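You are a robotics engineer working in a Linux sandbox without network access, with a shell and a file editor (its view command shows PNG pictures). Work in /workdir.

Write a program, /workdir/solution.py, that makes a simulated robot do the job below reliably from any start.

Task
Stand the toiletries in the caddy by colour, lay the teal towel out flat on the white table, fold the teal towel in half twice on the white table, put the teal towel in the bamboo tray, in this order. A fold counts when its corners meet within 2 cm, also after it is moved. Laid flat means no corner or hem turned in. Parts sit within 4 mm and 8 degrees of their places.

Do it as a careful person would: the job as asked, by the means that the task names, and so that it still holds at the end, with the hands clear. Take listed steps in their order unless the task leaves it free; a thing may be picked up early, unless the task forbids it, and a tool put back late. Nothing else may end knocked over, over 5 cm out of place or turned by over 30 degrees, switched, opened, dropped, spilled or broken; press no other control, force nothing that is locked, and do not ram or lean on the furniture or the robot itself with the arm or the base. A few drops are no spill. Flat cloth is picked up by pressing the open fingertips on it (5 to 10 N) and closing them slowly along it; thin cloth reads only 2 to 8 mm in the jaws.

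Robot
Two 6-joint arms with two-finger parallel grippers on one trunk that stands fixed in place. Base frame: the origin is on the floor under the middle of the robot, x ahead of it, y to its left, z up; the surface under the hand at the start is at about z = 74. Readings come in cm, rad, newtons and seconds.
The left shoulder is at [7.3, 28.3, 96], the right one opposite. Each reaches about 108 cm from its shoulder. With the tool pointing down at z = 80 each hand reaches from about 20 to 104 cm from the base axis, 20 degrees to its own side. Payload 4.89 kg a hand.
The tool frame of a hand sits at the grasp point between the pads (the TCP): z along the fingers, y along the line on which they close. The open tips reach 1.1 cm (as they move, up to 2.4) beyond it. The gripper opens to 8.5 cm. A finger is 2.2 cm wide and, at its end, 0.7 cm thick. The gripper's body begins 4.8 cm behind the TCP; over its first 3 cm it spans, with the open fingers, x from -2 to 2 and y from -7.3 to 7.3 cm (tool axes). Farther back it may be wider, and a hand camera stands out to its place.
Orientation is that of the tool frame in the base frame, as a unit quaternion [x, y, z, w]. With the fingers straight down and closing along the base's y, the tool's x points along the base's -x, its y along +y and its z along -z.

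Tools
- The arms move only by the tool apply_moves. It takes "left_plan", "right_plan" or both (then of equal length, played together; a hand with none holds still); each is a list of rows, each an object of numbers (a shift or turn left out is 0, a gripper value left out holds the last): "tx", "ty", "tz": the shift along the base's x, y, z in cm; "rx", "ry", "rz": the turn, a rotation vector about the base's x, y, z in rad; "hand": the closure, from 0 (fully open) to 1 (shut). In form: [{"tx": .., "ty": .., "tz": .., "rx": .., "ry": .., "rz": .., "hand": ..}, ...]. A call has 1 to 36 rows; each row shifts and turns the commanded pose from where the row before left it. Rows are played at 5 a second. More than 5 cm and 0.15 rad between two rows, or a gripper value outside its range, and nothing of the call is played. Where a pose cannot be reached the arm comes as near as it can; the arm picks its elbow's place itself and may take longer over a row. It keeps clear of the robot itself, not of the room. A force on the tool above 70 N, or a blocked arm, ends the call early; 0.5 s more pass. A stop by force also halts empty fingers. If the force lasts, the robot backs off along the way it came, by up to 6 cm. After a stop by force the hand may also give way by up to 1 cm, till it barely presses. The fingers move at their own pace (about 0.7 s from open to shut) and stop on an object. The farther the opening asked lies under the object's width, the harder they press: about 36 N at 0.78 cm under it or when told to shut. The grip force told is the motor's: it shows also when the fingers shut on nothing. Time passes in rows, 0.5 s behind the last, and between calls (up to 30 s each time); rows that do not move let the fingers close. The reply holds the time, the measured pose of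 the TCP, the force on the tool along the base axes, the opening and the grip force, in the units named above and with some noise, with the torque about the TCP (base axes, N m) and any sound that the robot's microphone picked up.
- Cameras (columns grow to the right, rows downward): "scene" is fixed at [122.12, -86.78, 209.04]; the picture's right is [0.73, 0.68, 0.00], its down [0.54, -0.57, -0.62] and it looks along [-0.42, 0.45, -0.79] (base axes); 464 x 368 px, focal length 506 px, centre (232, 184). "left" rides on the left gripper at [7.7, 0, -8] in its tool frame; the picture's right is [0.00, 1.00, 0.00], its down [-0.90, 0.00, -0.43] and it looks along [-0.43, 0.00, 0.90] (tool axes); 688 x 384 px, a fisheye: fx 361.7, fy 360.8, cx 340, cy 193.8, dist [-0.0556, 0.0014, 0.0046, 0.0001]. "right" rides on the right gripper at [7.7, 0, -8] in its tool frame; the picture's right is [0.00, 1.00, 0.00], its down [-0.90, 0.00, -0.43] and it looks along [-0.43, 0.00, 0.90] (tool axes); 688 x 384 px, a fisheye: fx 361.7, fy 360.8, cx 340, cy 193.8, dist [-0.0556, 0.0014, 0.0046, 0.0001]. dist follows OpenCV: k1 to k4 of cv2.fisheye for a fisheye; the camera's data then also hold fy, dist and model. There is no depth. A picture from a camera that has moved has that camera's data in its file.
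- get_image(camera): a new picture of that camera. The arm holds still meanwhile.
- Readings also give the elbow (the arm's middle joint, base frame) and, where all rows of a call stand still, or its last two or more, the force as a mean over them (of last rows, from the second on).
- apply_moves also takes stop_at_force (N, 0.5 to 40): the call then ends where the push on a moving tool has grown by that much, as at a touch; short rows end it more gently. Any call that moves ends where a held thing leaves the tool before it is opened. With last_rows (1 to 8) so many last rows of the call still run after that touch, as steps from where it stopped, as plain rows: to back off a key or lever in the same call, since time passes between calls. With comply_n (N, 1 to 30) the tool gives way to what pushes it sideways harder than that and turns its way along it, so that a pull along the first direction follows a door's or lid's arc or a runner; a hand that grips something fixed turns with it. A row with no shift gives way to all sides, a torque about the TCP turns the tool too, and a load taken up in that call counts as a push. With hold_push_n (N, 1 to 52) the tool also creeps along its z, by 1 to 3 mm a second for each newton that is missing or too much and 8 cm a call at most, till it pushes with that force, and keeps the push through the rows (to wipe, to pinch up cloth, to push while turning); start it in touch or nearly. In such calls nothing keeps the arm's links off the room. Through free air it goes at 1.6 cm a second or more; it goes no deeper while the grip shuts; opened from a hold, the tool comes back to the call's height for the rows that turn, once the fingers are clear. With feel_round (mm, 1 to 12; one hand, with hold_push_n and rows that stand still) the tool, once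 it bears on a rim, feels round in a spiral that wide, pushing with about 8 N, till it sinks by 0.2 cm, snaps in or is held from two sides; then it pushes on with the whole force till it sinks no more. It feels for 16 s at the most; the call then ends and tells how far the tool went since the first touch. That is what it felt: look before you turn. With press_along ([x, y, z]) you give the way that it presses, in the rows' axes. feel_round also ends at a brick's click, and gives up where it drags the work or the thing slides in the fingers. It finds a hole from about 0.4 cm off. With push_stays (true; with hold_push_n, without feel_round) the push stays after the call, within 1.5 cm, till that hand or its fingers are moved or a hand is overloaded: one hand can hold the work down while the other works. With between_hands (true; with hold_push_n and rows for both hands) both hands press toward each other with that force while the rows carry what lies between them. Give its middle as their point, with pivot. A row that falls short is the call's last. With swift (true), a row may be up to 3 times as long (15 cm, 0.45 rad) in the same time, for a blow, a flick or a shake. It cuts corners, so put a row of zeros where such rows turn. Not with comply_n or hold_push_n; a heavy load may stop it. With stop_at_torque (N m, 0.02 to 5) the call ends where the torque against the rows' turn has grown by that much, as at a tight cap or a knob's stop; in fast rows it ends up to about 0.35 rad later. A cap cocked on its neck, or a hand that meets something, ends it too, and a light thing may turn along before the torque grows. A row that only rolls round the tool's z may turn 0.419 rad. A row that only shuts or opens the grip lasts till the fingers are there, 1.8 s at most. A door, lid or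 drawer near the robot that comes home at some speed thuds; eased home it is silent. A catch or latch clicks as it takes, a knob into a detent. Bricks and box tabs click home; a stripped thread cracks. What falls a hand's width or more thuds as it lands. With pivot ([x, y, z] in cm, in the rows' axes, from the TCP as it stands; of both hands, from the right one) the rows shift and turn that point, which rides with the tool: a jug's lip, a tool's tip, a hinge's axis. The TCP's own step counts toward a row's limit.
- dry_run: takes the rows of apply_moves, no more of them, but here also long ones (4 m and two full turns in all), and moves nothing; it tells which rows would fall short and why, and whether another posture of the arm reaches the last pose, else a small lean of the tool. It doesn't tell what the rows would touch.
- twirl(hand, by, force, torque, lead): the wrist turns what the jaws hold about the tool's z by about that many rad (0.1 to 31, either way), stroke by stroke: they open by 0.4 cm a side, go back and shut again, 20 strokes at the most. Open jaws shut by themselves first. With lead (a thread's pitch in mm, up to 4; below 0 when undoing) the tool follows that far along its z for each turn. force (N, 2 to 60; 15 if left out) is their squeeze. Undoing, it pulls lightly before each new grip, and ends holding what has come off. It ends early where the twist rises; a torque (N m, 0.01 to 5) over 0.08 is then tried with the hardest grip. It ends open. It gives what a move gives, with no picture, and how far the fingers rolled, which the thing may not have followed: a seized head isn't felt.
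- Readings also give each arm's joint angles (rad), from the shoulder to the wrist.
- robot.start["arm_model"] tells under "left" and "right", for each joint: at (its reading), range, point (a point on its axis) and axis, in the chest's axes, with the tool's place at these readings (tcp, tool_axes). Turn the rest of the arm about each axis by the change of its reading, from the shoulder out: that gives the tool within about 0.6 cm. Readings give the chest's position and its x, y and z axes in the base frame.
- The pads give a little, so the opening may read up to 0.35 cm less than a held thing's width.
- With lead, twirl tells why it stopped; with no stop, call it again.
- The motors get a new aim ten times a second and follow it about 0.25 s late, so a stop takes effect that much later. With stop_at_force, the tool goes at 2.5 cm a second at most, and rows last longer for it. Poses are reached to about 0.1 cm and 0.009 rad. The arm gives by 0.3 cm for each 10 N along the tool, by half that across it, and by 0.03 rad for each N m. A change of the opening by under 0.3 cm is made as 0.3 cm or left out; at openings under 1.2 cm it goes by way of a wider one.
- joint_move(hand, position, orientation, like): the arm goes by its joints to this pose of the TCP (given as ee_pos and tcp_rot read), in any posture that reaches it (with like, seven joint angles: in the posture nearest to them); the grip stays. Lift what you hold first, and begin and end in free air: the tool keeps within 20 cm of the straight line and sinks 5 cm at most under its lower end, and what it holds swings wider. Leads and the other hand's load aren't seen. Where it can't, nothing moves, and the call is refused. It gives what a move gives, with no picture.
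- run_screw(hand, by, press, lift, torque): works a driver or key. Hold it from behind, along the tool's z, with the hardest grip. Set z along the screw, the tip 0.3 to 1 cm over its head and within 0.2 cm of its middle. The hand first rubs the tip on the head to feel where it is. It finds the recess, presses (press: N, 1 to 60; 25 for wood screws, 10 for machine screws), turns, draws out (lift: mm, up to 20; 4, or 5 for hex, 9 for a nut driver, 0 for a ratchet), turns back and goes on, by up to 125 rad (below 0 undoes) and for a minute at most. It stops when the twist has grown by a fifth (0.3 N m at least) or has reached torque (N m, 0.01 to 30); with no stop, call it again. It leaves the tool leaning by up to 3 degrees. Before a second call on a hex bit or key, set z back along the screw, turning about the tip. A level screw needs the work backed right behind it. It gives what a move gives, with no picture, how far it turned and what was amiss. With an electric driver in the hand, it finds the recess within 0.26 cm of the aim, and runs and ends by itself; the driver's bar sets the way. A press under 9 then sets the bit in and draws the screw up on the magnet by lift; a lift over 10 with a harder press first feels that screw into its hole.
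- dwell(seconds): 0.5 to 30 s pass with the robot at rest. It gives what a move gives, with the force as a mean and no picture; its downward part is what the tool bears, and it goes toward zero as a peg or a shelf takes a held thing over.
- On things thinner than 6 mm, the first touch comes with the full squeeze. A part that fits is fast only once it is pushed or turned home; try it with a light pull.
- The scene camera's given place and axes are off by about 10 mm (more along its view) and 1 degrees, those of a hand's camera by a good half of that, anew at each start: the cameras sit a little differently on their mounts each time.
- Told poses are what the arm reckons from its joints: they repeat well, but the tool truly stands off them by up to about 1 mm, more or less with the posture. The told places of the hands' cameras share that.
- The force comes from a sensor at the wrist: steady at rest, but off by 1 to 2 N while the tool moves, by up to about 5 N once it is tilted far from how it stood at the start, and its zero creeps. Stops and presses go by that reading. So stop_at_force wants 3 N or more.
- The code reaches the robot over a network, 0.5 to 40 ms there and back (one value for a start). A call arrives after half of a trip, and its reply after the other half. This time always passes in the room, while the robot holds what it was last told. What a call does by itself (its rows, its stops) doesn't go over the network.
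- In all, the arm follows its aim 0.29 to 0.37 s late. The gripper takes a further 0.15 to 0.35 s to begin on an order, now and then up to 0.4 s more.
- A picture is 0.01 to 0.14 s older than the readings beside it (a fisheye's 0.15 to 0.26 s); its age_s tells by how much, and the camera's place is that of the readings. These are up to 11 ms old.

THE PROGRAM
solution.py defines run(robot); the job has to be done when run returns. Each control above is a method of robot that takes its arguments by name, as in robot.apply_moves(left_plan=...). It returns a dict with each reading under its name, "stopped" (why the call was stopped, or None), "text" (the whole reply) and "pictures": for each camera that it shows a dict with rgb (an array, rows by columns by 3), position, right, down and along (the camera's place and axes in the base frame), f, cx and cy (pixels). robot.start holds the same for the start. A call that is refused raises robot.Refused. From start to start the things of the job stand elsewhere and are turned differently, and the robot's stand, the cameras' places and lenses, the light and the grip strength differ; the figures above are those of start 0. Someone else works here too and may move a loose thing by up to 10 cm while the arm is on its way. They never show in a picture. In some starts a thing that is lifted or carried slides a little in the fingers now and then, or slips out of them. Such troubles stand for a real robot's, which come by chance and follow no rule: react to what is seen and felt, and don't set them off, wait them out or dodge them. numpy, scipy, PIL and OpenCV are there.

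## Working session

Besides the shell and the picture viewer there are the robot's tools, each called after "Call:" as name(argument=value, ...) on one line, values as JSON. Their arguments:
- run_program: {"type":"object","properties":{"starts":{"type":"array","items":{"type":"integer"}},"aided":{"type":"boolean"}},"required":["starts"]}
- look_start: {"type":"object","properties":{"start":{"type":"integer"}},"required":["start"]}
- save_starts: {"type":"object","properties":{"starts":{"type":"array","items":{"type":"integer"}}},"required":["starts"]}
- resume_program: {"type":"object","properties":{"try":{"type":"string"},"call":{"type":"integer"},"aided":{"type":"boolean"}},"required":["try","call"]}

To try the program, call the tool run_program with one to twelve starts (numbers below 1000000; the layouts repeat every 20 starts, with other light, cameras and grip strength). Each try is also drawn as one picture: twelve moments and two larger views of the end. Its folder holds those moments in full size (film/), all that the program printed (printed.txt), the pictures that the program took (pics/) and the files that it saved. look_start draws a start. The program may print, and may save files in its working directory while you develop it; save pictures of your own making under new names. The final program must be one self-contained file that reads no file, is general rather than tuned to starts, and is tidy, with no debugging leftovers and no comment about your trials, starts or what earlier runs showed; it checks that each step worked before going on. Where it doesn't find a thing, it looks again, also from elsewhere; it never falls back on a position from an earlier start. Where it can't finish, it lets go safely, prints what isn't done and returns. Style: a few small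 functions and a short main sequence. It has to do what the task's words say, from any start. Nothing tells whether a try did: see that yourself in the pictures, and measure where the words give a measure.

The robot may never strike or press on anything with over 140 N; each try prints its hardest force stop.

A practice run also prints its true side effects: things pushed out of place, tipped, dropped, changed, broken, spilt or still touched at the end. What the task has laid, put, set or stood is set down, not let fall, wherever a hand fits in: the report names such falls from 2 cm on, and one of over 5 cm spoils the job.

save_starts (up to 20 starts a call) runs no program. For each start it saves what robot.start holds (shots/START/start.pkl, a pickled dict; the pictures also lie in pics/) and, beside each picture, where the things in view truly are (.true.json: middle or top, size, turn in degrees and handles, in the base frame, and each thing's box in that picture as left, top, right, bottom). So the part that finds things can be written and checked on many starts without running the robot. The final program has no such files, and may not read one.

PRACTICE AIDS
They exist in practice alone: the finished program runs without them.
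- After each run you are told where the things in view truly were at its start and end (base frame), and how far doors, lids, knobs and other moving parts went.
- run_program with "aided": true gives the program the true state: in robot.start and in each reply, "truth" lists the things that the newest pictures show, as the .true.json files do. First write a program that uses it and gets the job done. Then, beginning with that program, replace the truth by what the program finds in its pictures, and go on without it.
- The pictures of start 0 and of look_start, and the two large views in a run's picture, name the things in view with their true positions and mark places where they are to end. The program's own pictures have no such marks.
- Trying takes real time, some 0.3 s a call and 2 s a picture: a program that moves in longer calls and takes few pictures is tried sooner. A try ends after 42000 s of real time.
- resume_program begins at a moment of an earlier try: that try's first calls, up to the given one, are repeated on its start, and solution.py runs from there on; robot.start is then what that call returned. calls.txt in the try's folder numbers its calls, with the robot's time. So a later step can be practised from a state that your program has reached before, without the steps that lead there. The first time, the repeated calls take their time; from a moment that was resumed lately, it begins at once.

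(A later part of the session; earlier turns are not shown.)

```bash
cd /workdir && cat src/a_*.py src/b_*.py
```

```text
"""Stand the toiletries in the caddy, spread the towel, fold it twice and put it in the tray.

Lengths are in cm and angles in rad, in the base frame. A hand's pose is (x, y, z, yaw, pitch, roll):
the point between the shut fingertips, the turn about the vertical, the lean about the line on which
the fingers close, and the slope of that line. The hand's camera is on the side opposite to the yaw's
direction. A positive pitch swings the fingertips toward that side, a positive roll to the yaw's left.
"""
import contextlib
import itertools

import cv2
import numpy as np
from scipy import ndimage, optimize
from scipy.spatial.transform import Rotation

LEFT, RIGHT = "left", "right"
BOTH = (LEFT, RIGHT)
SIDE = {LEFT: 1, RIGHT: -1}
TIP = 2.4            # the shut fingertips, beyond the TCP
OPEN = 8.5
LOOK_DOWN = 0.44     # the pitch at which a hand's camera looks straight down
TABLE_Z = 74.0
CRUISE_Z = 91.0      # fingertips at this height pass over all that stands on the table
WALL_GAP = 6.5       # how far the arms may reach past the table's left edge, toward the wall
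UP = np.array([0.0, 0.0, 1.0])


class Trouble(Exception):
    """A step that could not be done."""


# ---------------------------------------------------------------- geometry

def unit(angle):
    return np.stack([np.cos(angle), np.sin(angle)], -1)


def heading(v):
    v = np.asarray(v)
    return np.arctan2(v[..., 1], v[..., 0])


def wrap(angle, period=2 * np.pi):
    return (angle + period / 2) % period - period / 2


def norm(v):
    return np.linalg.norm(v, axis=-1)


def lifted(xy, z):
    """Points of the plane, put at height z."""
    xy = np.asarray(xy, float)
    return np.concatenate([xy, np.broadcast_to(np.asarray(z, float)[..., None], xy.shape[:-1] + (1,))], -1)


def turned(xy, angle):
    c, s = np.cos(angle), np.sin(angle)
    return np.asarray(xy, float) @ np.array([[c, s], [-s, c]])


def grid(low, high, cell):
    lines = (np.arange(*line) for line in zip(low, high, np.broadcast_to(cell, 2)))
    return np.stack(np.meshgrid(*lines, indexing="ij"), -1)


def tool_axes(pose):
    """The tool's x, y and z axes as the columns of a matrix, for one pose or many."""
    pose = np.asarray(pose, float)
    yaw, pitch, roll = pose[..., 3], pose[..., 4:5], pose[..., 5:6]
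    back, left = lifted(-unit(yaw), 0), lifted(unit(yaw + np.pi / 2), 0)
    down, closing = np.sin(roll) * left - np.cos(roll) * UP, np.cos(roll) * left + np.sin(roll) * UP
    return np.stack([np.cos(pitch) * back - np.sin(pitch) * down, closing, np.sin(pitch) * back + np.cos(pitch) * down], -1)


def posed(xy, z=0.0, yaw=0.0, pitch=0.0, roll=0.0):
    """One pose or many, or a change of pose, from its parts."""
    return np.stack(np.broadcast_arrays(*np.moveaxis(np.asarray(xy, float), -1, 0), z, yaw, pitch, roll), -1)


def raised(pose, by):
    return pose + posed([0, 0], by)


def at_height(pose, z):
    pose = np.array(pose, float)
    pose[..., 2] = z
    return pose


def sampled(ways, step, turn=0.13):
    """Cut the hands' lines of poses into equally many steps, none longer than step and turn."""
    ways = np.array(ways, float)
    parts = [ways[:, :1]]
    for a, b in zip(ways.swapaxes(0, 1), ways.swapaxes(0, 1)[1:]):
        count = max(norm((b - a)[:, :3]).max() / step, norm((b - a)[:, 3:]).max() / turn)
        parts.append(np.linspace(a, b, int(np.ceil(count)) + 1, axis=1)[:, 1:])
    return np.concatenate(parts, 1)


# ---------------------------------------------------------------- the robot's shape

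def hand_balls(width):
    """Balls (x, y, z, radius; tool axes, from the shut fingertips) that fill the hand."""
    half, back = width / 2, 1.3 * (width / OPEN) ** 2.5
    finger = [(x, half + 0.35, -back - z, 0.45) for x in (-0.7, 0.7) for z in (0.45, 1.6, 2.8)]
    finger += [(0, half + 0.9, -back - 4.2, 1.3), (0, half + 2.0, -back - 5.4, 1.4),
               (0, 0.3 * width + 3.2, -7.8, 1.9), (0, 0.2 * width + 3.6, -10.0, 1.9)]
    body = [(0, 0, -9.2, 2.0), (0, 0, -12.5, 3.9), (0, 0, -16.5, 4.0), (-4.5, 0, -12.3, 2.5), (8.2, 0, -11.6, 2.2)]
    return np.array(finger + [(x, -y, z, r) for x, y, z, r in finger] + body)


def arm_shape(hand, poses, width):
    """For each pose: the balls of hand and forearm, those of upper arm and base, and the reach to spare."""
    poses = np.atleast_2d(np.asarray(poses, float))
    axes, side, upper, fore = tool_axes(poses), SIDE[hand], 42.5, 39.2
    base, z = np.array([6.0, 42.0 * side, 96.0]), axes[:, :, 2]
    wrist = poses[:, :3] - 26.6 * z
    swing = heading(wrist - base) + side * np.arcsin(np.minimum(13.4 / norm((wrist - base)[:, :2]), 1))
    ahead, across = lifted(unit(swing), 0), lifted(unit(swing + np.pi / 2), 0)
    link = np.cross(z, across)
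    link /= norm(link)[:, None] + 1e-9
    knuckle = wrist - 10 * link
    out, rise = ((knuckle - base) * ahead).sum(1), knuckle[:, 2] - base[2]
    span = np.hypot(out, rise)
    slope = np.arctan2(rise, out) + np.arccos(np.clip((upper ** 2 + span ** 2 - fore ** 2) / (2 * upper * span), -1, 1))
    elbow = base + upper * (np.cos(slope)[:, None] * ahead + np.sin(slope)[:, None] * UP)
    twist = np.arctan2((np.cross(-link, axes[:, :, 0]) * -z).sum(1), (-link * axes[:, :, 0]).sum(1))
    twist = poses[:, 3] - swing + wrap(twist - poses[:, 3] + swing)
    spare = np.min([upper + fore - 1.5 - span, span - 14, out - 6, 20 * (2.9 - np.abs(twist)),
                    20 * (0.9 - np.abs((z * across).sum(1)))], 0)
    inward = -side * across
    end = knuckle - 12.7 * inward
    own = hand_balls(width)
    moving = [(wrist + 6 * z, 4.0), (wrist, 4.4), (wrist - 2 * z, 4.4), (wrist - 5 * link, 4.0), (knuckle, 4.4),
              (knuckle - 2 * link, 4.4), (end + 6 * inward, 4.0), (end - 1.2 * inward, 4.6)]
    moving += [(end + share * (elbow + 0.7 * inward - end), 4.6) for share in (0.18, 0.36, 0.54, 0.72)]
    fixed = [(base + 13.8 * inward + share * (elbow - base), radius)
             for share, radius in ((0, 7.3), (0.2, 5.6), (0.4, 5.4), (0.6, 5.4), (0.8, 5.6), (1, 7.3))]
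    fixed += [(elbow + 0.7 * inward, 6.2), (base + 0 * elbow, 7.3), (base - 10 * UP + 0 * elbow, 7.6)]
    moving, fixed = (np.stack([lifted(p, r) for p, r in balls], 1) for balls in (moving, fixed))
    placed = lifted(poses[:, None, :3] + np.einsum("nij,kj->nki", axes, own[:, :3]), own[:, 3])
    return np.concatenate([placed, moving], 1), fixed, spare


def ball_gap(a, b):
    """The least gap between two sets of balls, for each pose."""
    gaps = norm(a[:, :, None, :3] - b[:, None, :, :3]) - a[:, :, None, 3] - b[:, None, :, 3]
    return gaps.min((1, 2))


def arms_gap(left, right, width=OPEN):
    """The gap between the two arms, for each pair of poses."""
    a, b = (np.concatenate(arm_shape(hand, poses, width)[:2], 1) for hand, poses in zip(BOTH, (left, right)))
    coarse = a[0, :, 3] > 1
    return ball_gap(a[:, coarse], b[:, coarse])


class Room:
    """The table with the wall and fence beside it, and what stands on it as posts: x, y, radius, top."""

    def __init__(self):
        self.low, self.high = np.array([20.0, -70.0]), np.array([90.0, 49.0])
        self.posts, self.items = {}, {}
        self.caddy = self.tray = None

    def post_gap(self, balls, but=()):
        gaps = np.full(balls.shape[:2], 10.0)
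        for posts in (p for name, p in self.posts.items() if name not in but and len(p)):
            reach = np.ptp(posts[:, :2], axis=0) / 2 + posts[:, 2].max() + 10
            near = (np.abs(balls[..., :2] - posts[:, :2].mean(0)) < reach).all(-1)
            near &= balls[..., 2] - balls[..., 3] < posts[:, 3].max() + 5
            aside = norm(balls[near][:, None, :2] - posts[:, :2]) - posts[:, 2]
            above = balls[near][:, None, 2] - posts[:, 3]
            gap = np.hypot(np.maximum(aside, 0), np.maximum(above, 0)) + np.minimum(np.maximum(aside, above), 0)
            gaps[near] = np.minimum(gaps[near], gap.min(1) - balls[near][:, 3])
        return gaps.min(1)

    def free_gap(self, xy):
        """How far these points of the table are from its edges and from all that stands on it."""
        cells = grid(self.low - 1, self.high + 1.1, 1.0)
        posts = np.vstack(list(self.posts.values()))
        gaps = np.minimum((norm(cells[..., None, :] - posts[:, :2]) - posts[:, 2]).min(-1),
                          np.minimum(cells - self.low, self.high - cells).min(-1))
        return ndimage.map_coordinates(gaps, np.moveaxis(xy - cells[0, 0], -1, 0), order=1, mode="nearest")

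    def clearance(self, hand, poses, width=OPEN, but=()):
        """For each pose, how far the arm stays from touching anything or running out of reach."""
        moving, fixed, spare = arm_shape(hand, poses, width)
        every = np.concatenate([moving, fixed], 1)
        x, y, z, r = np.moveaxis(every, -1, 0)
        beam = np.hypot(np.maximum(x - 17, 0), np.maximum(z - 80, 0)) - r
        mast = np.hypot(x - 3, y) - 4 - r
        coarse = moving[:, moving[0, :, 3] > 1]
        gaps = [spare, self.post_gap(moving[:, :-4], but), ball_gap(coarse[:, :-6], fixed) + 1,
                (self.high[1] + WALL_GAP - y - r).min(1), (self.high[0] - 1 - x - r).min(1),
                beam[:, :-2].min(1), mast.min(1), (coarse[..., 2] - coarse[..., 3]).min(1) - TABLE_Z]
        return np.min(gaps, 0)


# ---------------------------------------------------------------- moving the arms

def closure(width):
    return float(np.clip(1 - width / OPEN, 0, 1))


class Arms:
    """Moves the hands between poses, clear of the room, and takes their pictures."""

    def __init__(self, robot, room):
        self.robot, self.room = robot, room
        self.pose, self.mount = ({hand: np.zeros(6) for hand in BOTH} for _ in range(2))
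        self.aim = {}
        self.note(robot.start, BOTH)

    def note(self, reply, hands):
        """Take the hands' poses from a reply; their aim lies deeper by what the arm gives."""
        self.reply = reply
        for hand in hands:
            tcp, axes = np.array(reply[hand + "_ee_pos"]), Rotation.from_quat(reply[hand + "_tcp_rot"]).as_matrix()
            yaw = self.pose[hand][3] + wrap(heading(axes[:, 1]) - np.pi / 2 - self.pose[hand][3])
            self.pose[hand] = np.r_[tcp + TIP * axes[:, 2], yaw, np.arctan2(axes[2, 0], -axes[2, 2]), np.arcsin(axes[2, 1])]
            if hand in self.aim and np.abs(self.aim[hand][1] - axes).max() < 0.02:
                axes = self.aim[hand][1]
            push = self.force(hand)[2]
            self.aim[hand] = tcp - 0.03 * push * (push > 3) * UP, axes

    def force(self, hand):
        return np.array(self.reply[hand + "_force"])

    def width(self, hand):
        return self.reply[hand + "_gripper_width"]

    def rows(self, hand, path):
        rows, (tcp, axes) = [], self.aim[hand]
        for pose in path:
            new_axes = tool_axes(pose)
            new_tcp = pose[:3] - TIP * new_axes[:, 2]
            change = np.r_[new_tcp - tcp, Rotation.from_matrix(new_axes @ axes.T).as_rotvec()]
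            rows.append(dict(zip(("tx", "ty", "tz", "rx", "ry", "rz"), change.tolist())))
            tcp, axes = new_tcp, new_axes
        return rows, (tcp, axes)

    def move(self, ways, step=4.2, width=None, persist=True, **options):
        """Take each hand along its line of poses, both in step. Returns why that ended early, if it did.

        With persist, the hands go on even if what they hold slips out.
        """
        hands = list(ways)
        paths = sampled([np.vstack([self.pose[hand], ways[hand]]) for hand in hands], step)[:, 1:]
        while paths.size:
            plans, count = {}, min(paths.shape[1], 36)
            for hand, path in zip(hands, paths[:, :count]):
                plans[hand + "_plan"], self.aim[hand] = self.rows(hand, path)
                self.pose[hand] = path[-1]
                if width is not None:
                    plans[hand + "_plan"][0]["hand"] = closure(width)
            self.note(self.robot.apply_moves(**plans, **options), hands)
            now, stopped = np.array([self.pose[hand] for hand in hands])[:, None], self.reply["stopped"]
            apart = norm((paths[:, :count] - now) * [1, 1, 1, 10, 10, 10]).max(0)
            if stopped and persist and "left the tool" in stopped:
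                count = apart.argmin()
            elif stopped or apart[-1] > 2.5:
                return stopped or "the arm fell short"
            paths = paths[:, count:]
            if paths.size:
                paths = sampled(np.concatenate([now, paths], 1), step * 1.01)[:, 1:]
        return None

    def grip(self, hands, widths, slide=(0, 0), **options):
        """Step the fingers through these openings, one to a row, sliding by so much for each cm they part."""
        shifts = np.outer(np.diff(widths, prepend=widths[0]), slide).tolist()
        rows = [{"hand": closure(width), "tx": x, "ty": y} for width, (x, y) in zip(widths, shifts)]
        self.note(self.robot.apply_moves(**{hand + "_plan": rows for hand in hands}, **options), hands)

    def clearance(self, ways, width=OPEN, others=None, ends=0):
        """The least gap on the ways of one hand or both: to each other and, but for so many legs at the ends, to the room."""
        both = {**(others or self.pose), **dict(zip(ways, sampled(list(ways.values()), 4.0, 0.25)))}
        paths = sampled([way[ends:len(way) - ends] for way in ways.values()], 4.0, 0.25)
        paths = paths[:, min(ends, paths.shape[1] - 1):]
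        return min(arms_gap(both[LEFT], both[RIGHT], width).min() - 0.5,
                   *(self.room.clearance(hand, path, width).min() for hand, path in zip(ways, paths)))

    def reaches(self, ways):
        """Whether the robot itself finds that it can follow these ways."""
        paths = sampled([np.vstack([self.pose[hand], way]) for hand, way in ways.items()], 15, 0.8)[:, 1:37]
        plans = {hand + "_plan": self.rows(hand, path)[0] for hand, path in zip(ways, paths)}
        with contextlib.suppress(self.robot.Refused):
            text = self.robot.dry_run(**plans)["text"]  #D
            if "fall short" in text: log("   dry", text[:200])  #D
            return "fall short" not in text  #D
            return "fall short" not in self.robot.dry_run(**plans)["text"]
        return False

    def routes(self, goals, floor):
        """Ways to the goals, up to floor, over and down: the straight one, then ever wider detours.

        Where both hands go, one may wait for the other, or get out from under it before it rises.
        """
        chance = np.random.default_rng(0)
        for detour in np.linspace(0, 1, 250) ** 0.3:
            ways = {}
            for hand, goal in goals.items():
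                first, last = (at_height(pose, max(pose[2], floor)) for pose in (self.pose[hand], goal))
                if len(goals) > 1 and detour * chance.random() > 0.4:
                    first = self.pose[hand]
                via = first + np.clip(np.c_[[1, 2]] / 3 + detour * chance.normal(0, 0.5), 0, 1) * (last - first)
                hub = chance.normal([50, 24 * SIDE[hand], first[2]], 10)
                via[:, :3] += detour * chance.random() * (hub - via[:, :3])
                via[:, 2] = np.maximum(via[:, 2], min(first[2], last[2]))
                ways[hand] = np.vstack([self.pose[hand], first, via, last, goal])
            yield ways

    def part(self, width):
        """Shift both hands a little, level, to where the arms have more room."""
        steps = np.r_[7 * unit(np.arange(8) * np.pi / 4), [[0, 0]]]
        options = [{hand: self.pose[hand] + posed([0.3 * step, step]) for hand, step in zip(BOTH, pair)}
                   for pair in itertools.product(steps, repeat=2)]
        options.sort(key=lambda ways: -self.clearance(ways, width))
        if ways := next(filter(self.reaches, options[:6]), None):
            self.move(ways, step=2.0)

    def travel(self, goals, floor=CRUISE_Z, width=None, step=4.2):
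        """Take hands to their goals by the first way that is well clear, or else by the clearest."""
        shape = max(width or 0, *(self.width(hand) for hand in goals))
        if len(goals) > 1 and arms_gap(self.pose[LEFT], self.pose[RIGHT], shape)[0] < 1.5:
            self.part(shape)
        straight, narrow = next(self.routes(goals, floor)), []
        at_start, at_goal = (self.clearance({hand: straight[hand][part] for hand in goals}, shape, ends=1) - 0.2
                             for part in ([0, 1, 1], [-2, -2, -1]))
        for ways in self.routes(goals, floor):
            gap = self.clearance(ways, shape, ends=1)
            if gap > min(max(at_start, 0.3), max(at_goal, -1), 2) and self.reaches(ways):
                break
            narrow += [(-gap, ways)] if gap > -0.5 else []
        else:
            ways = next((ways for _, ways in sorted(narrow, key=lambda way: way[0])[:4] if self.reaches(ways)), None)
        stopped = self.move(ways, step, width) if ways else "there is no clear way for the hands"
        if stopped:
            raise Trouble(stopped)

    def look(self, camera, wait=0.6):
        """A picture, taken once the arms have come to rest."""
        self.reply = self.robot.dwell(seconds=wait)
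        picture = self.robot.get_image(camera=camera)["pictures"][camera]
        return View(picture, self.mount.get(camera))

    def inspect(self, hand, point, distance, yaw=0.0, pitch=LOOK_DOWN, floor=CRUISE_Z - 4):
        """A picture of this point, from the clear pose that is most like the one asked for."""
        changes = sorted(itertools.product(np.arange(-3, 3.1, 0.25), (0, -0.2, 0.2, -0.4, 0.4, -0.6), (0, 4, 8)),
                         key=lambda change: np.abs(change) @ [1, 3, 0.15])
        poses = np.array([view_pose(point, distance + more, yaw + turn, pitch + lean) for turn, lean, more in changes])
        clear = (self.room.clearance(hand, poses) > 1.5) & (poses[:, 2] > floor)
        clear &= arms_gap(*(poses if h == hand else self.pose[h] for h in BOTH)) > 4
        for pose in poses[clear][:20:4]:
            with contextlib.suppress(Trouble):
                self.travel({hand: pose}, floor)
                break
        return self.look(hand)


def view_pose(point, distance, yaw, pitch=LOOK_DOWN):
    """The pose from which a hand's camera has this point a little above the middle of its picture."""
    axes = tool_axes(posed([0, 0], 0, yaw, pitch))
    camera = point - distance * axes @ [-0.33, 0, 0.944]
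    return np.r_[camera - axes @ [7.7, 0, -8 - TIP], yaw, pitch, 0]
```

```bash
cd /workdir && cat src/c_*.py src/f_*.py src/g_*.py
```

```text
# ---------------------------------------------------------------- pictures

COLOURS = {  # hue in degrees, its spread, and the saturation at a thing's outline
    "teal": (181, 22, 0.25), "orange": (19, 6.5, 0.42), "purple": (276, 24, 0.24), "yellow": (46, 8.5, 0.36),
    "pink": (340, 20, 0.20), "wood": (29.3, 5, 0.40), "bamboo": (36, 8, 0.20), "blue": (222, 12, 0.5),
}


def ramp(value, middle, width):
    return np.clip((value - middle) / width + 0.5, 0, 1)


class View:
    """A picture, with its colours balanced on the white table and its camera's mount corrected."""

    def __init__(self, picture, mount=None):
        self.picture = picture
        rgb = cv2.GaussianBlur(picture["rgb"].astype(np.float32), (0, 0), 0.7)
        some = rgb[::4, ::4].reshape(-1, 3)
        grey = some[(np.ptp(some, axis=1) < 0.25 * some.max(1)) & (some.max(1) > 60)]
        white = np.median(grey[grey.sum(1) >= np.median(grey.sum(1))], 0) if len(grey) > 200 else np.float32(150)
        self.rgb = rgb / white
        self.hue, self.saturation, self.value = cv2.split(cv2.cvtColor(self.rgb, cv2.COLOR_RGB2HSV))
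        self.clear = self.past_fingers() if "dist" in picture else np.ones_like(self.value)
        self.remount(np.zeros(6) if mount is None else mount)

    def past_fingers(self):
        """1 where the picture shows the room, 0 on the hand's own fingers and the lens's dark rim."""
        dark = (self.value < 0.24) & (self.saturation * self.value < 0.07)
        dark[:215, 45:-45] = False
        dark = cv2.morphologyEx(dark.astype(np.uint8), cv2.MORPH_OPEN, np.ones((3, 3)))
        labels = cv2.connectedComponents(dark)[1]
        own = np.isin(labels, labels[[0, -1]]) & (dark > 0)
        grey = (self.saturation < 0.2) & (self.value < 0.62)
        own |= grey & (cv2.morphologyEx(own.astype(np.uint8), cv2.MORPH_CLOSE, np.ones((1, 25))) > 0)
        return 1 - cv2.dilate(own.astype(np.float32), np.ones((5, 5)))

    def remount(self, mount):
        """Shift and turn the camera from its told place by mount, given in its own axes."""
        u, _, v = np.linalg.svd([self.picture[name] for name in ("right", "down", "along")])
        self.position = self.picture["position"] + mount[:3] @ u @ v
        self.axes = Rotation.from_rotvec(mount[3:]).as_matrix() @ u @ v

    def bend(self, angle):
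        k, a2 = self.picture["dist"], angle * angle
        return 1 + a2 * (k[0] + a2 * (k[1] + a2 * (k[2] + a2 * k[3])))

    def project(self, points):
        p, c = self.picture, (np.asarray(points, float) - self.position) @ self.axes.T
        if "dist" in p:
            aside = np.hypot(c[..., 0], c[..., 1]) + 1e-9
            angle = np.minimum(np.arctan2(aside, c[..., 2]), 1.5)
            scale = angle * self.bend(angle) / aside
        else:
            scale = 1 / np.maximum(c[..., 2], 1)
        return c[..., :2] * scale[..., None] * [p["f"], p.get("fy", p["f"])] + [p["cx"], p["cy"]]

    def on_plane(self, pixels, z):
        """Where the rays of these pixels meet the level plane at height z."""
        p = self.picture
        c = (np.asarray(pixels, float) - [p["cx"], p["cy"]]) / [p["f"], p.get("fy", p["f"])]
        if "dist" in p:
            angle = aside = norm(c) + 1e-9
            for _ in range(6):
                angle = aside / self.bend(angle)
            rays = lifted(c * (np.sin(angle) / aside)[..., None], np.cos(angle)) @ self.axes
        else:
            rays = lifted(c, 1) @ self.axes
        return self.position + rays * ((z - self.position[2]) / np.minimum(rays[..., 2], -1e-3))[..., None]

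    def colour(self, name):
        """How surely each pixel has this colour, from 0 to 1."""
        hue, spread, saturation = COLOURS[name]
        return (ramp(-np.abs(wrap(self.hue - hue, 360)), -spread, spread / 2) * ramp(self.value, 0.09, 0.06)
                * ramp(self.saturation, saturation, saturation))

    def tint(self, name):
        """How much of this colour each pixel holds; unlike colour(), it blends evenly across an edge."""
        return self.saturation * self.value * np.cos(np.radians(self.hue - COLOURS[name][0]))

    def sample(self, image, points):
        """The image's values at a two-dimensional array of points of the room; 0 outside the picture."""
        return pick(image, self.project(points))


def pick(image, pixels):
    pixels = pixels.astype(np.float32)
    return cv2.remap(image.astype(np.float32), pixels[..., 0], pixels[..., 1], cv2.INTER_LINEAR)


def evidence(views, name, points):
    """From -1 to 1 for each point: whether the views that see it find this colour there."""
    votes = sum(view.sample((2 * view.colour(name) - 1) * view.clear, points) for view in views)
    return votes / np.maximum(sum(view.sample(view.clear, points) for view in views), 1)


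def match_edges(view, name, pixels, outward, reach):
    """Where, within reach of these pixels, this colour ends toward outward; and for which that is clear."""
    offsets = np.arange(-reach - 2, reach + 2.1, 0.5)
    lines = pixels[:, None] + offsets[:, None] * outward[:, None]
    inside = np.max([pick(view.colour(name), lines - back * outward[:, None]) for back in (3, 6)], 0) > 0.5
    fall = -ndimage.gaussian_filter1d(pick(view.tint(name), lines), 2, axis=1, order=1)
    rows, peak = np.arange(len(pixels)), (fall * inside)[:, 4:-4].argmax(1) + 4
    a, b, c = (fall[rows, peak + k] for k in (-1, 0, 1))
    found = pixels + outward * (offsets[peak] + 0.25 * (a - c) / np.minimum(a - 2 * b + c, -1e-6))[:, None]
    free = pick(view.clear, found[:, None] + np.array([-3.0, 3.0])[:, None] * outward[:, None]).min(1) > 0.99
    return found, (b > 0.005) & (b >= np.maximum(a, c)) & inside[rows, peak] & free


def fit(misses, start, first, spread, scale, rounds=5):
    """Least squares on misses in pixels that discounts those beyond scale and keeps within about spread of first."""
    x = np.array(start, float)
    for _ in range(rounds):
        miss = misses(x)
        slopes = np.stack([misses(x + 0.01 * step) - miss for step in np.diag(spread)], 1) / 0.01
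        weighted = slopes.T / (1 + (miss / scale) ** 2) / 4
        x -= spread * np.linalg.solve(weighted @ slopes + np.eye(len(x)), weighted @ miss + (x - first) / spread)
    return x


def on_table(room, xy, margin=0.0):
    return ((xy[..., :2] > room.low + margin) & (xy[..., :2] < room.high - margin)).all(-1)


def in_box(xy, frame, size):
    """Which points lie in the rectangle of this size whose middle and direction are frame."""
    return (np.abs(turned(xy[..., :2] - frame[:2], -frame[2])) < np.asarray(size)[:2] / 2).all(-1)


def box_posts(frame, size, top, radius):
    """Posts that fill a box on the table."""
    along, across = (np.linspace(radius - s / 2, s / 2 - radius, int(s / radius)) for s in size[:2])
    xy = frame[:2] + turned(list(itertools.product(along, across)), frame[2])
    return lifted(lifted(xy, radius * 1.15), top)


def find_shape(room, views, name, z, pattern, angles, cell=0.4, reach=20):
    """Middle and direction at which a coloured shape, given as pattern(xy) from -1 to 1, fits best."""
    points = grid(room.low - reach, room.high + reach, cell)
    seen = evidence(views, name, lifted(points, z)) * on_table(room, points, -1)
    local, best = grid([-reach] * 2, [reach + cell / 2] * 2, cell), (0, np.zeros(3))
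    for angle in angles:
        shape = pattern(turned(local, -angle)).astype(np.float32)
        scores = cv2.matchTemplate(seen.astype(np.float32), shape, cv2.TM_CCORR) / np.abs(shape).sum()
        index = np.unravel_index(scores.argmax(), scores.shape)
        if scores[index] > best[0]:
            best = scores[index], np.r_[room.low + cell * np.array(index), angle]
    return best


# ---------------------------------------------------------------- the table and the tray

TABLE_SIZE = np.array([68.0, 118.0])
TRAY_SIZE, TRAY_FLOOR, TRAY_RIM = (29.0, 22.0), TABLE_Z + 0.5, TABLE_Z + 2.4


def find_table(room, views, cell=0.5):
    """Set the table's place from the four straight edges where white ends."""
    low, (depth, length) = np.array([10.0, -90.0]), (TABLE_SIZE / cell).astype(int)
    points = lifted(grid(low, [125, 90], cell), TABLE_Z)
    steps = counts = 0
    for view in views:
        seen = cv2.erode(view.sample(view.clear, points), np.ones((7, 7))) > 0.99
        white = ndimage.gaussian_filter(view.sample(view.rgb.min(2), points), 1)
        steps, counts = steps + np.clip(np.gradient(white), -0.03, 0.03) * seen, counts + seen
    ahead, aside = (ndimage.gaussian_filter(step / np.maximum(counts, 1), 1.5) for step in steps)
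    ahead, aside = (ahead[:-depth] - ahead[depth:]).cumsum(1), (aside[:, :-length] - aside[:, length:]).cumsum(0)
    scores = ahead[:, length:] - ahead[:, :-length] + aside[depth:] - aside[:-depth]
    room.low = low + cell * np.array(np.unravel_index(scores.argmax(), scores.shape))
    room.high = room.low + TABLE_SIZE


def find_tray(room, views):
    """The tray's middle and direction, or None."""
    def pattern(xy):
        inside, near = (in_box(xy, np.zeros(3), np.add(TRAY_SIZE, by)) for by in (0, 5))
        return 2.0 * inside - near - 0.8 * in_box(xy, np.zeros(3), np.subtract(TRAY_SIZE, 6))

    score, frame = find_shape(room, views, "bamboo", TRAY_RIM, pattern, np.radians(np.arange(-90, 90, 3)), reach=22)
    if score < 0.4:
        return None
    room.posts["tray"] = tray_posts(frame)
    return frame


def tray_posts(frame):
    """Thin posts along the tray's rim, and low ones that mark its floor as taken."""
    ends = np.array([[1, 1], [-1, 1], [-1, -1], [1, -1]]) * np.subtract(TRAY_SIZE, 0.8) / 2
    rim = frame[:2] + turned(np.linspace(ends, np.roll(ends, 1, 0), 18, endpoint=False).reshape(-1, 2), frame[2])
    return np.vstack([lifted(lifted(rim, 0.7), TRAY_RIM), box_posts(frame, TRAY_SIZE, TABLE_Z - 2, 3.0)])


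def find_vase(room, views):
    points = grid(room.low, room.high, 0.5)
    blue = ndimage.gaussian_filter(evidence(views, "blue", lifted(points, TABLE_Z + 6)) + 1, 6) / 2
    if blue.max() > 0.4:
        room.posts["vase"] = np.array([[*points[np.unravel_index(blue.argmax(), blue.shape)], 7.0, TABLE_Z + 15.5]])


# ---------------------------------------------------------------- seeing the towel

TOWEL = np.array([27.5, 41.0])
CLOTH_Z = TABLE_Z + 0.4
CELL = 0.2
WATCHING = {LEFT: posed([52, 17], 114, 0, 0.35), RIGHT: posed([66, -17], 112, 0, 0.2)}


def table_view(arms, camera, view=None):
    """A picture in which all that the other arm and the tall things cover counts as not seen."""
    view = view or arms.look(camera)
    posts = np.vstack(list(arms.room.posts.values()))
    posts = posts[posts[:, 3] > TABLE_Z + 3]
    balls = [np.c_[posts[:, :2], TABLE_Z + share * (posts[:, 3] - TABLE_Z - posts[:, 2] / 2), posts[:, 2] * 1.2]
             for share in (0.4, 0.6, 0.8, 1)]
    balls += [part[0] + [0, 0, 0, 1.5] for hand in BOTH
              for part in arm_shape(hand, arms.pose[hand], OPEN)[hand == camera:2]]
    for *middle, radius in np.vstack(balls):
        if (middle - view.position) @ view.axes[2] > 0:
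            size = 1.1 * view.picture["f"] * radius / norm(middle - view.position)
            cv2.circle(view.clear, view.project(middle).astype(int).tolist(), int(size) + 1, 0, -1)
    return view


class Cloth:
    """The towel as it shows from above: the cells that it covers, its outline (anticlockwise) and its corners."""

    def __init__(self, room, views, z):
        self.origin, self.z = room.low - 5, z
        points = lifted(grid(self.origin, room.high + 5, CELL), z)
        votes = weights = best = 0
        for view in views:
            rays = view.position - points
            sight = view.sample(view.clear, points) * rays[..., 2] / norm(rays)
            weight = sight ** 6 / norm(rays) ** 2
            votes, weights = votes + weight * view.sample(view.colour("teal"), points), weights + weight
            best = np.maximum(best, sight)
        covered = ndimage.gaussian_filter(votes / (weights + 1e-12), 1) > 0.5
        covered = cv2.morphologyEx(covered.astype(np.uint8), cv2.MORPH_OPEN, np.ones((3, 3)))
        lines = cv2.findContours(covered, cv2.RETR_EXTERNAL, cv2.CHAIN_APPROX_NONE)[0]
        line = max(lines, key=cv2.contourArea, default=np.zeros((1, 1, 2), np.int32))
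        self.area = cv2.contourArea(line) * CELL ** 2
        self.mask = cv2.drawContours(0 * covered, [line], 0, 1, -1)
        self.sight = ndimage.minimum_filter(best, 9)[line[:, 0, 1], line[:, 0, 0]]
        self.outline = ndimage.gaussian_filter1d(self.origin + CELL * line[:, 0, ::-1], 1, axis=0, mode="wrap")
        self.middle = self.origin + CELL * np.argwhere(self.mask).mean(0)
        back, ahead = (np.roll(self.outline, steps, 0) - self.outline for steps in (14, -14))
        self.angles = (heading(back) - heading(ahead)) % (2 * np.pi)
        self.inward = unit(heading(ahead) + self.angles / 2)
        self.corners = np.nonzero((self.angles == ndimage.minimum_filter1d(self.angles, 25, mode="wrap"))
                                  & (self.angles < 2.4))[0]

    def between(self, first, last):
        """The outline from one of its points on to another."""
        return np.roll(self.outline, -first, 0)[:(last - first) % len(self.outline) + 1]

    def bulge(self, first, last):
        """How far the outline strays from the straight line between two of its points."""
        part = self.between(first, last) - self.outline[first]
        return np.abs(turned(part, -heading(part[-1]))[:, 1]).max()

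    def rectangle(self):
        """The four corners, if the outline has just four straight sides that meet squarely; else None."""
        four = np.sort(sorted(self.corners, key=lambda k: self.angles[k])[:4])
        if len(four) < 4 or max(self.bulge(a, b) for a, b in zip(four, np.roll(four, -1))) > 1.3:
            return None
        corners = self.outline[four] - 0.25 * self.inward[four]
        directions = heading(np.roll(corners, -1, 0) - corners)
        square = np.abs(wrap(directions - np.roll(directions, 1) - np.pi / 2)).max() < 0.16
        return corners if square and np.abs(self.angles[four] - np.pi / 2).max() < 0.45 else None

    def drift(self, view, xy):
        """How far the cloth round xy lies from where it was seen, and the area that does not match even so."""
        first = np.round((xy - self.origin) / CELL).astype(int)
        points = self.origin + CELL * (first + grid([-60, -60], [61, 61], 1))
        seen = evidence([view], "teal", lifted(points, self.z)).astype(np.float32)
        known = np.pad(self.mask, 68)[first[0]:first[0] + 137, first[1]:first[1] + 137]
        fits = cv2.matchTemplate(2 * known.astype(np.float32) - 1, seen, cv2.TM_CCORR)
        shifts = -CELL * grid([-8, -8], [9, 9], 1)
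        misses = (np.abs(seen).sum() - fits) / 2 * CELL ** 2 + 0.8 * norm(shifts)
        return shifts.reshape(-1, 2)[misses.argmin()], misses.min()


def see_towel(arms, z=CLOTH_Z):
    """Look the table over from above, till the whole outline of the towel has been seen steeply."""
    room = arms.room
    arms.travel(WATCHING)
    arms.grip(BOTH, [OPEN])
    views = [table_view(arms, hand) for hand in BOTH]
    spots = list(room.low + TABLE_SIZE * [[0.25, 0.25], [0.25, 0.7], [0.7, 0.25], [0.7, 0.7]])
    for _ in range(7):
        cloth = Cloth(room, views, z)
        log("   cloth", len(views), round(cloth.area), round(cloth.sight.min(), 2))  #D
        if cloth.area > 100 and cloth.sight.min() > 0.75:
            break
        spot = cloth.outline[cloth.sight.argmin()] if cloth.area > 100 or not spots else spots.pop(0)
        hand = LEFT if spot[1] > 0 else RIGHT
        views.append(table_view(arms, hand, arms.inspect(hand, lifted(spot, TABLE_Z), 42 + len(views), 0, 0.3)))
    if cloth.area < 100:
        raise Trouble("the towel is not to be seen")
    return cloth


def sides(corners):
    return norm(np.roll(corners, -1, 0) - corners)


# ---------------------------------------------------------------- holding cloth

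PINCH = 4.6          # the opening with which the fingertips are set on the cloth
LOW = TABLE_Z + 0.9  # fingertips that hold cloth just off the table
HOVER = TABLE_Z + 9
ARMS_APART = 0.5


def way_gaps(arms, hand, ways, width):
    """The least clearance along each of many ways."""
    return arms.room.clearance(hand, ways.reshape(-1, 6), width).reshape(ways.shape[:2]).min(1)


def variants(xy, heights, yaw):
    """Ways that take the fingertips through these heights, with the hand turned by half turns and leaning."""
    return np.array([posed(xy, heights, wrap(yaw, np.pi) + flip * np.pi, pitch)
                     for flip in (0, 1, -1) for pitch in (0, 0.15, -0.15, 0.3, -0.3)])


def assign(arms, grips, width, choices=BOTH):
    """All clear ways to give each grip, an array of ways to choose from, a hand and one of them; best first."""
    found = []
    for hands in itertools.permutations(choices, len(grips)):
        short = []
        for hand, ways in zip(hands, grips):
            gaps = np.minimum(way_gaps(arms, hand, ways, width), 2.0)
            costs = 4 * np.abs(ways[:, 0, 4]) + 0.15 * np.abs(ways[:, :, 3]).max(1)
            costs += 0.004 * norm(ways[:, :, :2] - [20, 42 * SIDE[hand]]).max(1)
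            short.append([(gaps[k], costs[k], ways[k]) for k in np.argsort(costs) if gaps[k] > 0.3])
        for choice in itertools.product(*short):
            gaps, costs, ways = zip(*choice)
            ways = dict(zip(hands, ways))
            gap = min(*gaps, arms_gap(*(ways.get(hand, ASIDE[hand]) for hand in BOTH), width).min() - ARMS_APART)
            found += [(sum(costs) - gap, ways)] if gap > 0.3 else []
    return [ways for _, ways in sorted(found, key=lambda entry: entry[0])]


def pinch(arms, cloth, poses, opening=PINCH, force=7, leeway=25, gap=0.0):
    """Press the open fingertips on the cloth and close them slowly along it, if it still lies as it was seen.

    Returns whether all of these hands then hold it.
    """
    hands = list(poses)
    arms.travel({hand: at_height(poses[hand], HOVER) if hand in poses else ASIDE[hand] for hand in BOTH},
                floor=HOVER + 3, width=opening)
    drifts = [cloth.drift(table_view(arms, hand), poses[hand][:2]) for hand in hands]
    log("   drift", [(d[0].round(1).tolist(), round(d[1])) for d in drifts])  #D
    if max(miss for _, miss in drifts) > leeway:
        return False
    for hand, (shift, _) in zip(hands, drifts):
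        pose = poses[hand] + posed(shift)
        arms.move({hand: [at_height(pose, HOVER - 2)]})
        arms.move({hand: [at_height(pose, TABLE_Z + 0.7)]}, step=0.5, stop_at_force=4)
    closing = [opening] * 3 + list(np.linspace(opening, gap, int(2 * opening) + 1)) + [gap]
    arms.grip(hands, closing, hold_push_n=force, press_along=[0, 0, -1])
    log("   pinch", [(hand, round(arms.pose[hand][2], 1), arms.width(hand)) for hand in hands])  #D
    if not arms.reply["stopped"]:
        arms.move({hand: [raised(arms.pose[hand], 1.5)] for hand in hands}, step=0.8)
        if holds_cloth(arms, hands):
            return True
    release(arms, hands, opening, (0, 0))
    return False


def holds_cloth(arms, hands):
    return all(0.12 < arms.width(hand) < 3 for hand in hands)


def release(arms, hands, opening=PINCH, smooth=None):
    """Open and rise. To smooth the pinched fold out, the fingertips bear on it as they part and slide this way."""
    widths = list(np.linspace(1.2, opening + 0.6, int(opening) + 2))
    if smooth is not None:
        arms.grip(hands, [0] * 4 + widths, smooth, hold_push_n=3, press_along=[0, 0, -1])
    arms.grip(hands, widths if smooth is None else widths[-1:])
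    arms.move({hand: way_out(arms.pose[hand]) for hand in hands}, step=2.0)


def way_out(pose):
    """Back along the fingers, then up, the roll undone."""
    back = np.r_[-tool_axes(pose)[:, 2], 0, 0, 0]
    return [pose + back, pose + 2 * back, pose + 3.5 * back, (pose + 3.5 * back) * [1, 1, 1, 1, 1, 0] + posed([0, 0], 5.5)]


def stretch(arms, most=2.5):
    """Draw the hands apart till the cloth between them is taut."""
    apart = posed(unit(heading(arms.pose[LEFT] - arms.pose[RIGHT])))
    span = norm((arms.pose[LEFT] - arms.pose[RIGHT])[:2])  #D
    arms.move({hand: [arms.pose[hand] + most * SIDE[hand] * apart] for hand in BOTH}, step=0.12, stop_at_force=4)
    log("   stretch", span, norm((arms.pose[LEFT] - arms.pose[RIGHT])[:2]), (arms.force(RIGHT) - arms.force(LEFT)) @ apart[:3] / 2)  #D


# ---------------------------------------------------------------- laying the towel out

def free_stretches(room, hang, breadth):
    """Rows of start, direction, extra pull and merit, for drawing hanging cloth out over the table."""
    starts = grid(room.low + 3, room.high, 2.5).reshape(-1, 2)
    starts = starts[(room.free_gap(starts) > 4) & (starts[:, 0] < 85) & (np.abs(starts[:, 1]) < 40)]
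    angles, found = np.arange(-np.pi, np.pi, np.pi / 12), []
    for extra in (10, 5, 1):
        swept = grid([-1, -0.5], [hang + extra + 4.1, 0.51], np.array([(hang + extra + 5) / 10, 1 / 8]))
        swept = np.array([turned(swept.reshape(-1, 2) * [1, breadth], angle) for angle in angles])
        gaps = room.free_gap(starts[:, None, None] + swept).min(2)
        i, j = np.nonzero(gaps > 1)
        middles = starts[i] + (extra + hang / 2) * unit(angles[j])
        merit = np.minimum(gaps[i, j], 4) + 0.1 * extra - 0.08 * norm(middles - [56, -3])
        found.append(np.c_[starts[i], angles[j], np.full(len(i), extra), merit])
    return np.vstack(found)


def drawing_ways(poses, options, hang, heights, roll):
    """Ways, by option and hand, that lift the cloth, bring it over the start, turning as one, and draw it out.

    The fingertips' heights are those after the lift, over the start, and at the end. With roll, they trail.
    """
    going, drawing = np.array([[0, 1 / 3, 2 / 3, 1, 1, 1, 1], [0, 0, 0, 0, 0.4, 0.75, 1]])
    rolling = going - 0.35 * (drawing == 1)
    here, starts, turns = poses[:, :2].mean(0), options[:, None, :2], going * options[:, 5:]
    pulls = (hang + options[:, 3:4]) * unit(options[:, 2])
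    middles = here + going[:, None] * (starts - here) + drawing[:, None] * pulls[:, None]
    z = np.interp(going + drawing, [0, 1, 2], heights)
    ways = [posed(middles + norm(pose[:2] - here) * unit(heading(pose[:2] - here) + turns), z, pose[3] + turns, pose[4],
                  roll * rolling * np.sin(pose[3] + options[:, 5:] - options[:, 2:3])) for pose in poses]
    return np.stack(ways, 1)


def plan_drawing(arms, poses, options, facing, period, roll, hang, heights):
    """The ways for the best of these stretches that the hands can follow from their poses, or None.

    Without turning, the hands would have to draw toward facing, give or take period.
    """
    room, hands, leaning = arms.room, list(poses), np.array([0, 0.2, 0.4, 0.6, 0.36, 0.15, 0]) * (not roll)
    turns = wrap(options[:, 2] - facing, period)
    options = np.c_[options, turns][np.argsort(0.5 * np.abs(turns) - options[:, 4])][:4000]
    best = -np.inf, None
    for first in range(0, len(options), 100):
        ways = drawing_ways(np.array(list(poses.values())), options[first:first + 100], hang, heights, roll)
        under = np.linspace(ways[:, 0, 1:3, :2], ways[:, -1, 1:3, :2], 5, axis=1).reshape(len(ways), 10, 2)
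        clear = room.post_gap(lifted(lifted(under, TABLE_Z + 7), 3)) > 1
        for k, hand in enumerate(hands):
            leans = np.array([ways[:, k] + posed([0, 0], pitch=sense * leaning) for sense in (0, 1, -1)])
            gaps = np.minimum(way_gaps(arms, hand, np.concatenate(leans), 1).reshape(3, -1), [[2], [1.9], [1.9]])
            ways[:, k] = leans[gaps.argmax(0), np.arange(len(ways))]
            clear &= gaps.max(0) > 1
        for way in ways[clear][:8]:
            gap = arms.clearance(dict(zip(hands, way)), 1, ASIDE)
            best = max(best, (gap - first / 500, dict(zip(hands, way))), key=lambda plan: plan[0]) if gap > 0.3 else best
            if best[0] > 0.9 - first / 250:
                return best[1]
    return best[1]


def holds_to_try(cloth, let_go_at, tries):
    """Where to take the towel up next, best first: the corners, the length that will hang, and its breadth.

    Best is a straight edge as long as one of the towel's own, by both of its ends. Failing that, the two
    ends of a diagonal, or else a single tip: from either, the towel falls open further.
    """
    found = []
    doubt = {k: 3 * max(cloth.angles[k] - 1.75, 0) + 1.5 * max(1.3 - cloth.angles[k], 0)
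             + 1.5 * (norm(let_go_at - cloth.outline[k]) < 7).any() for k in cloth.corners}
    for a, b in itertools.permutations(cloth.corners, 2):
        length, bulge = norm(cloth.outline[a] - cloth.outline[b]), cloth.bulge(a, b)
        for edge, other in (TOWEL, TOWEL[::-1]):
            if -3.5 < length - edge < 1.5 and bulge < 3 and cloth.area > 380:
                found.append((10 - doubt[a] - doubt[b] - bulge - 0.6 * abs(length - edge), (a, b), other - 3, edge))
        if a < b and length > norm(TOWEL) - 5 and tries % 4 != 3:
            found.append((4.5 - 0.5 * (doubt[a] + doubt[b]) - 0.3 * abs(length - norm(TOWEL)), (a, b), 24, length))
    for k in cloth.corners:
        far = norm(let_go_at - cloth.outline[k]).min() if len(let_go_at) else norm(cloth.outline[k] - cloth.middle)
        found.append((0.03 * far - 1 - 0.5 * abs(cloth.angles[k] - 1.5), (k,), norm(TOWEL) - 3, 18))
    log("   holds", [(round(float(f[0]), 1), [cloth.outline[k].round(0).tolist() for k in f[1]]) for f in sorted(found, reverse=True)[:4]])  #D
    return [hold[1:] for hold in sorted(found, reverse=True)]


def plan_lay(arms, points, yaw, opening, drawing, choices=BOTH):
    """The poses that pinch the cloth at these points and the ways on from there by plan_drawing; or None."""
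    grips = [variants(xy, (LOW, HOVER, drawing[-1][0]), yaw) for xy in points]
    for ways in assign(arms, grips, opening, choices)[:4]:
        poses = {hand: way[0] for hand, way in ways.items()}
        ways = plan_drawing(arms, poses, *drawing)
        log("   plan", np.round(points, 1).tolist(), ways and {h: np.r_[poses[h][3:], w[[3, 5]].ravel()].round(1).tolist() for h, w in ways.items()}, ways and round(arms.clearance(ways, 1, ASIDE), 1))  #D
        if ways:
            return poses, ways
    return None


def lay(arms, cloth, poses, ways, opening, force=7, smooth=0.6, leeway=25):
    """Pinch the cloth, lift it till it hangs, draw it out and let go. Returns whether it was held throughout."""
    hands = list(ways)
    if not pinch(arms, cloth, poses, opening, force, leeway):
        return False
    stopped = arms.move({hand: ways[hand][:4] for hand in hands}, step=2.5)
    if len(hands) == 2 and holds_cloth(arms, hands):
        stretch(arms)
    arms.robot.dwell(seconds=1.5)
    DEBUG(arms, "   hangs", hands)  #D
    stopped = arms.move({hand: ways[hand][4:] + posed((arms.pose[hand] - ways[hand][3])[:2]) for hand in hands}, step=2.0) or stopped
    held = holds_cloth(arms, hands)
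    log("   widths", [arms.width(hand) for hand in hands], stopped)  #D
    DEBUG(arms, "   down", hands)  #D
    way = ways[hands[0]]
    release(arms, hands, opening, None if smooth is None else smooth * unit(heading(way[-1] - way[3])))
    return held


def spread(arms, cloth, let_go_at, tries):
    """Take the towel up and draw it out over the table once. Returns where the hands let go of it."""
    for corners, hang, breadth in holds_to_try(cloth, let_go_at, tries):
        points = [cloth.outline[k] + (1.9 + max(1.5 - cloth.angles[k], 0)) * cloth.inward[k] for k in corners]
        yaw = heading(points[1] - points[0] if len(points) == 2 else cloth.inward[corners[0]])
        facing, period = yaw - np.pi / 2 * (len(points) - 1), 2 * np.pi if breadth in TOWEL else np.pi
        plan = plan_lay(arms, points, yaw, PINCH, (free_stretches(arms.room, hang, breadth), facing, period, 0, hang,
                                                   (LOW + 12, LOW + hang + 1.5, LOW)))
        if plan:
            lay(arms, cloth, *plan, PINCH, leeway=25 if cloth.area > 450 else 50)
            return np.array([arms.pose[hand][:2] for hand in plan[0]])
    raise Trouble("there is no way to take the towel up")
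```

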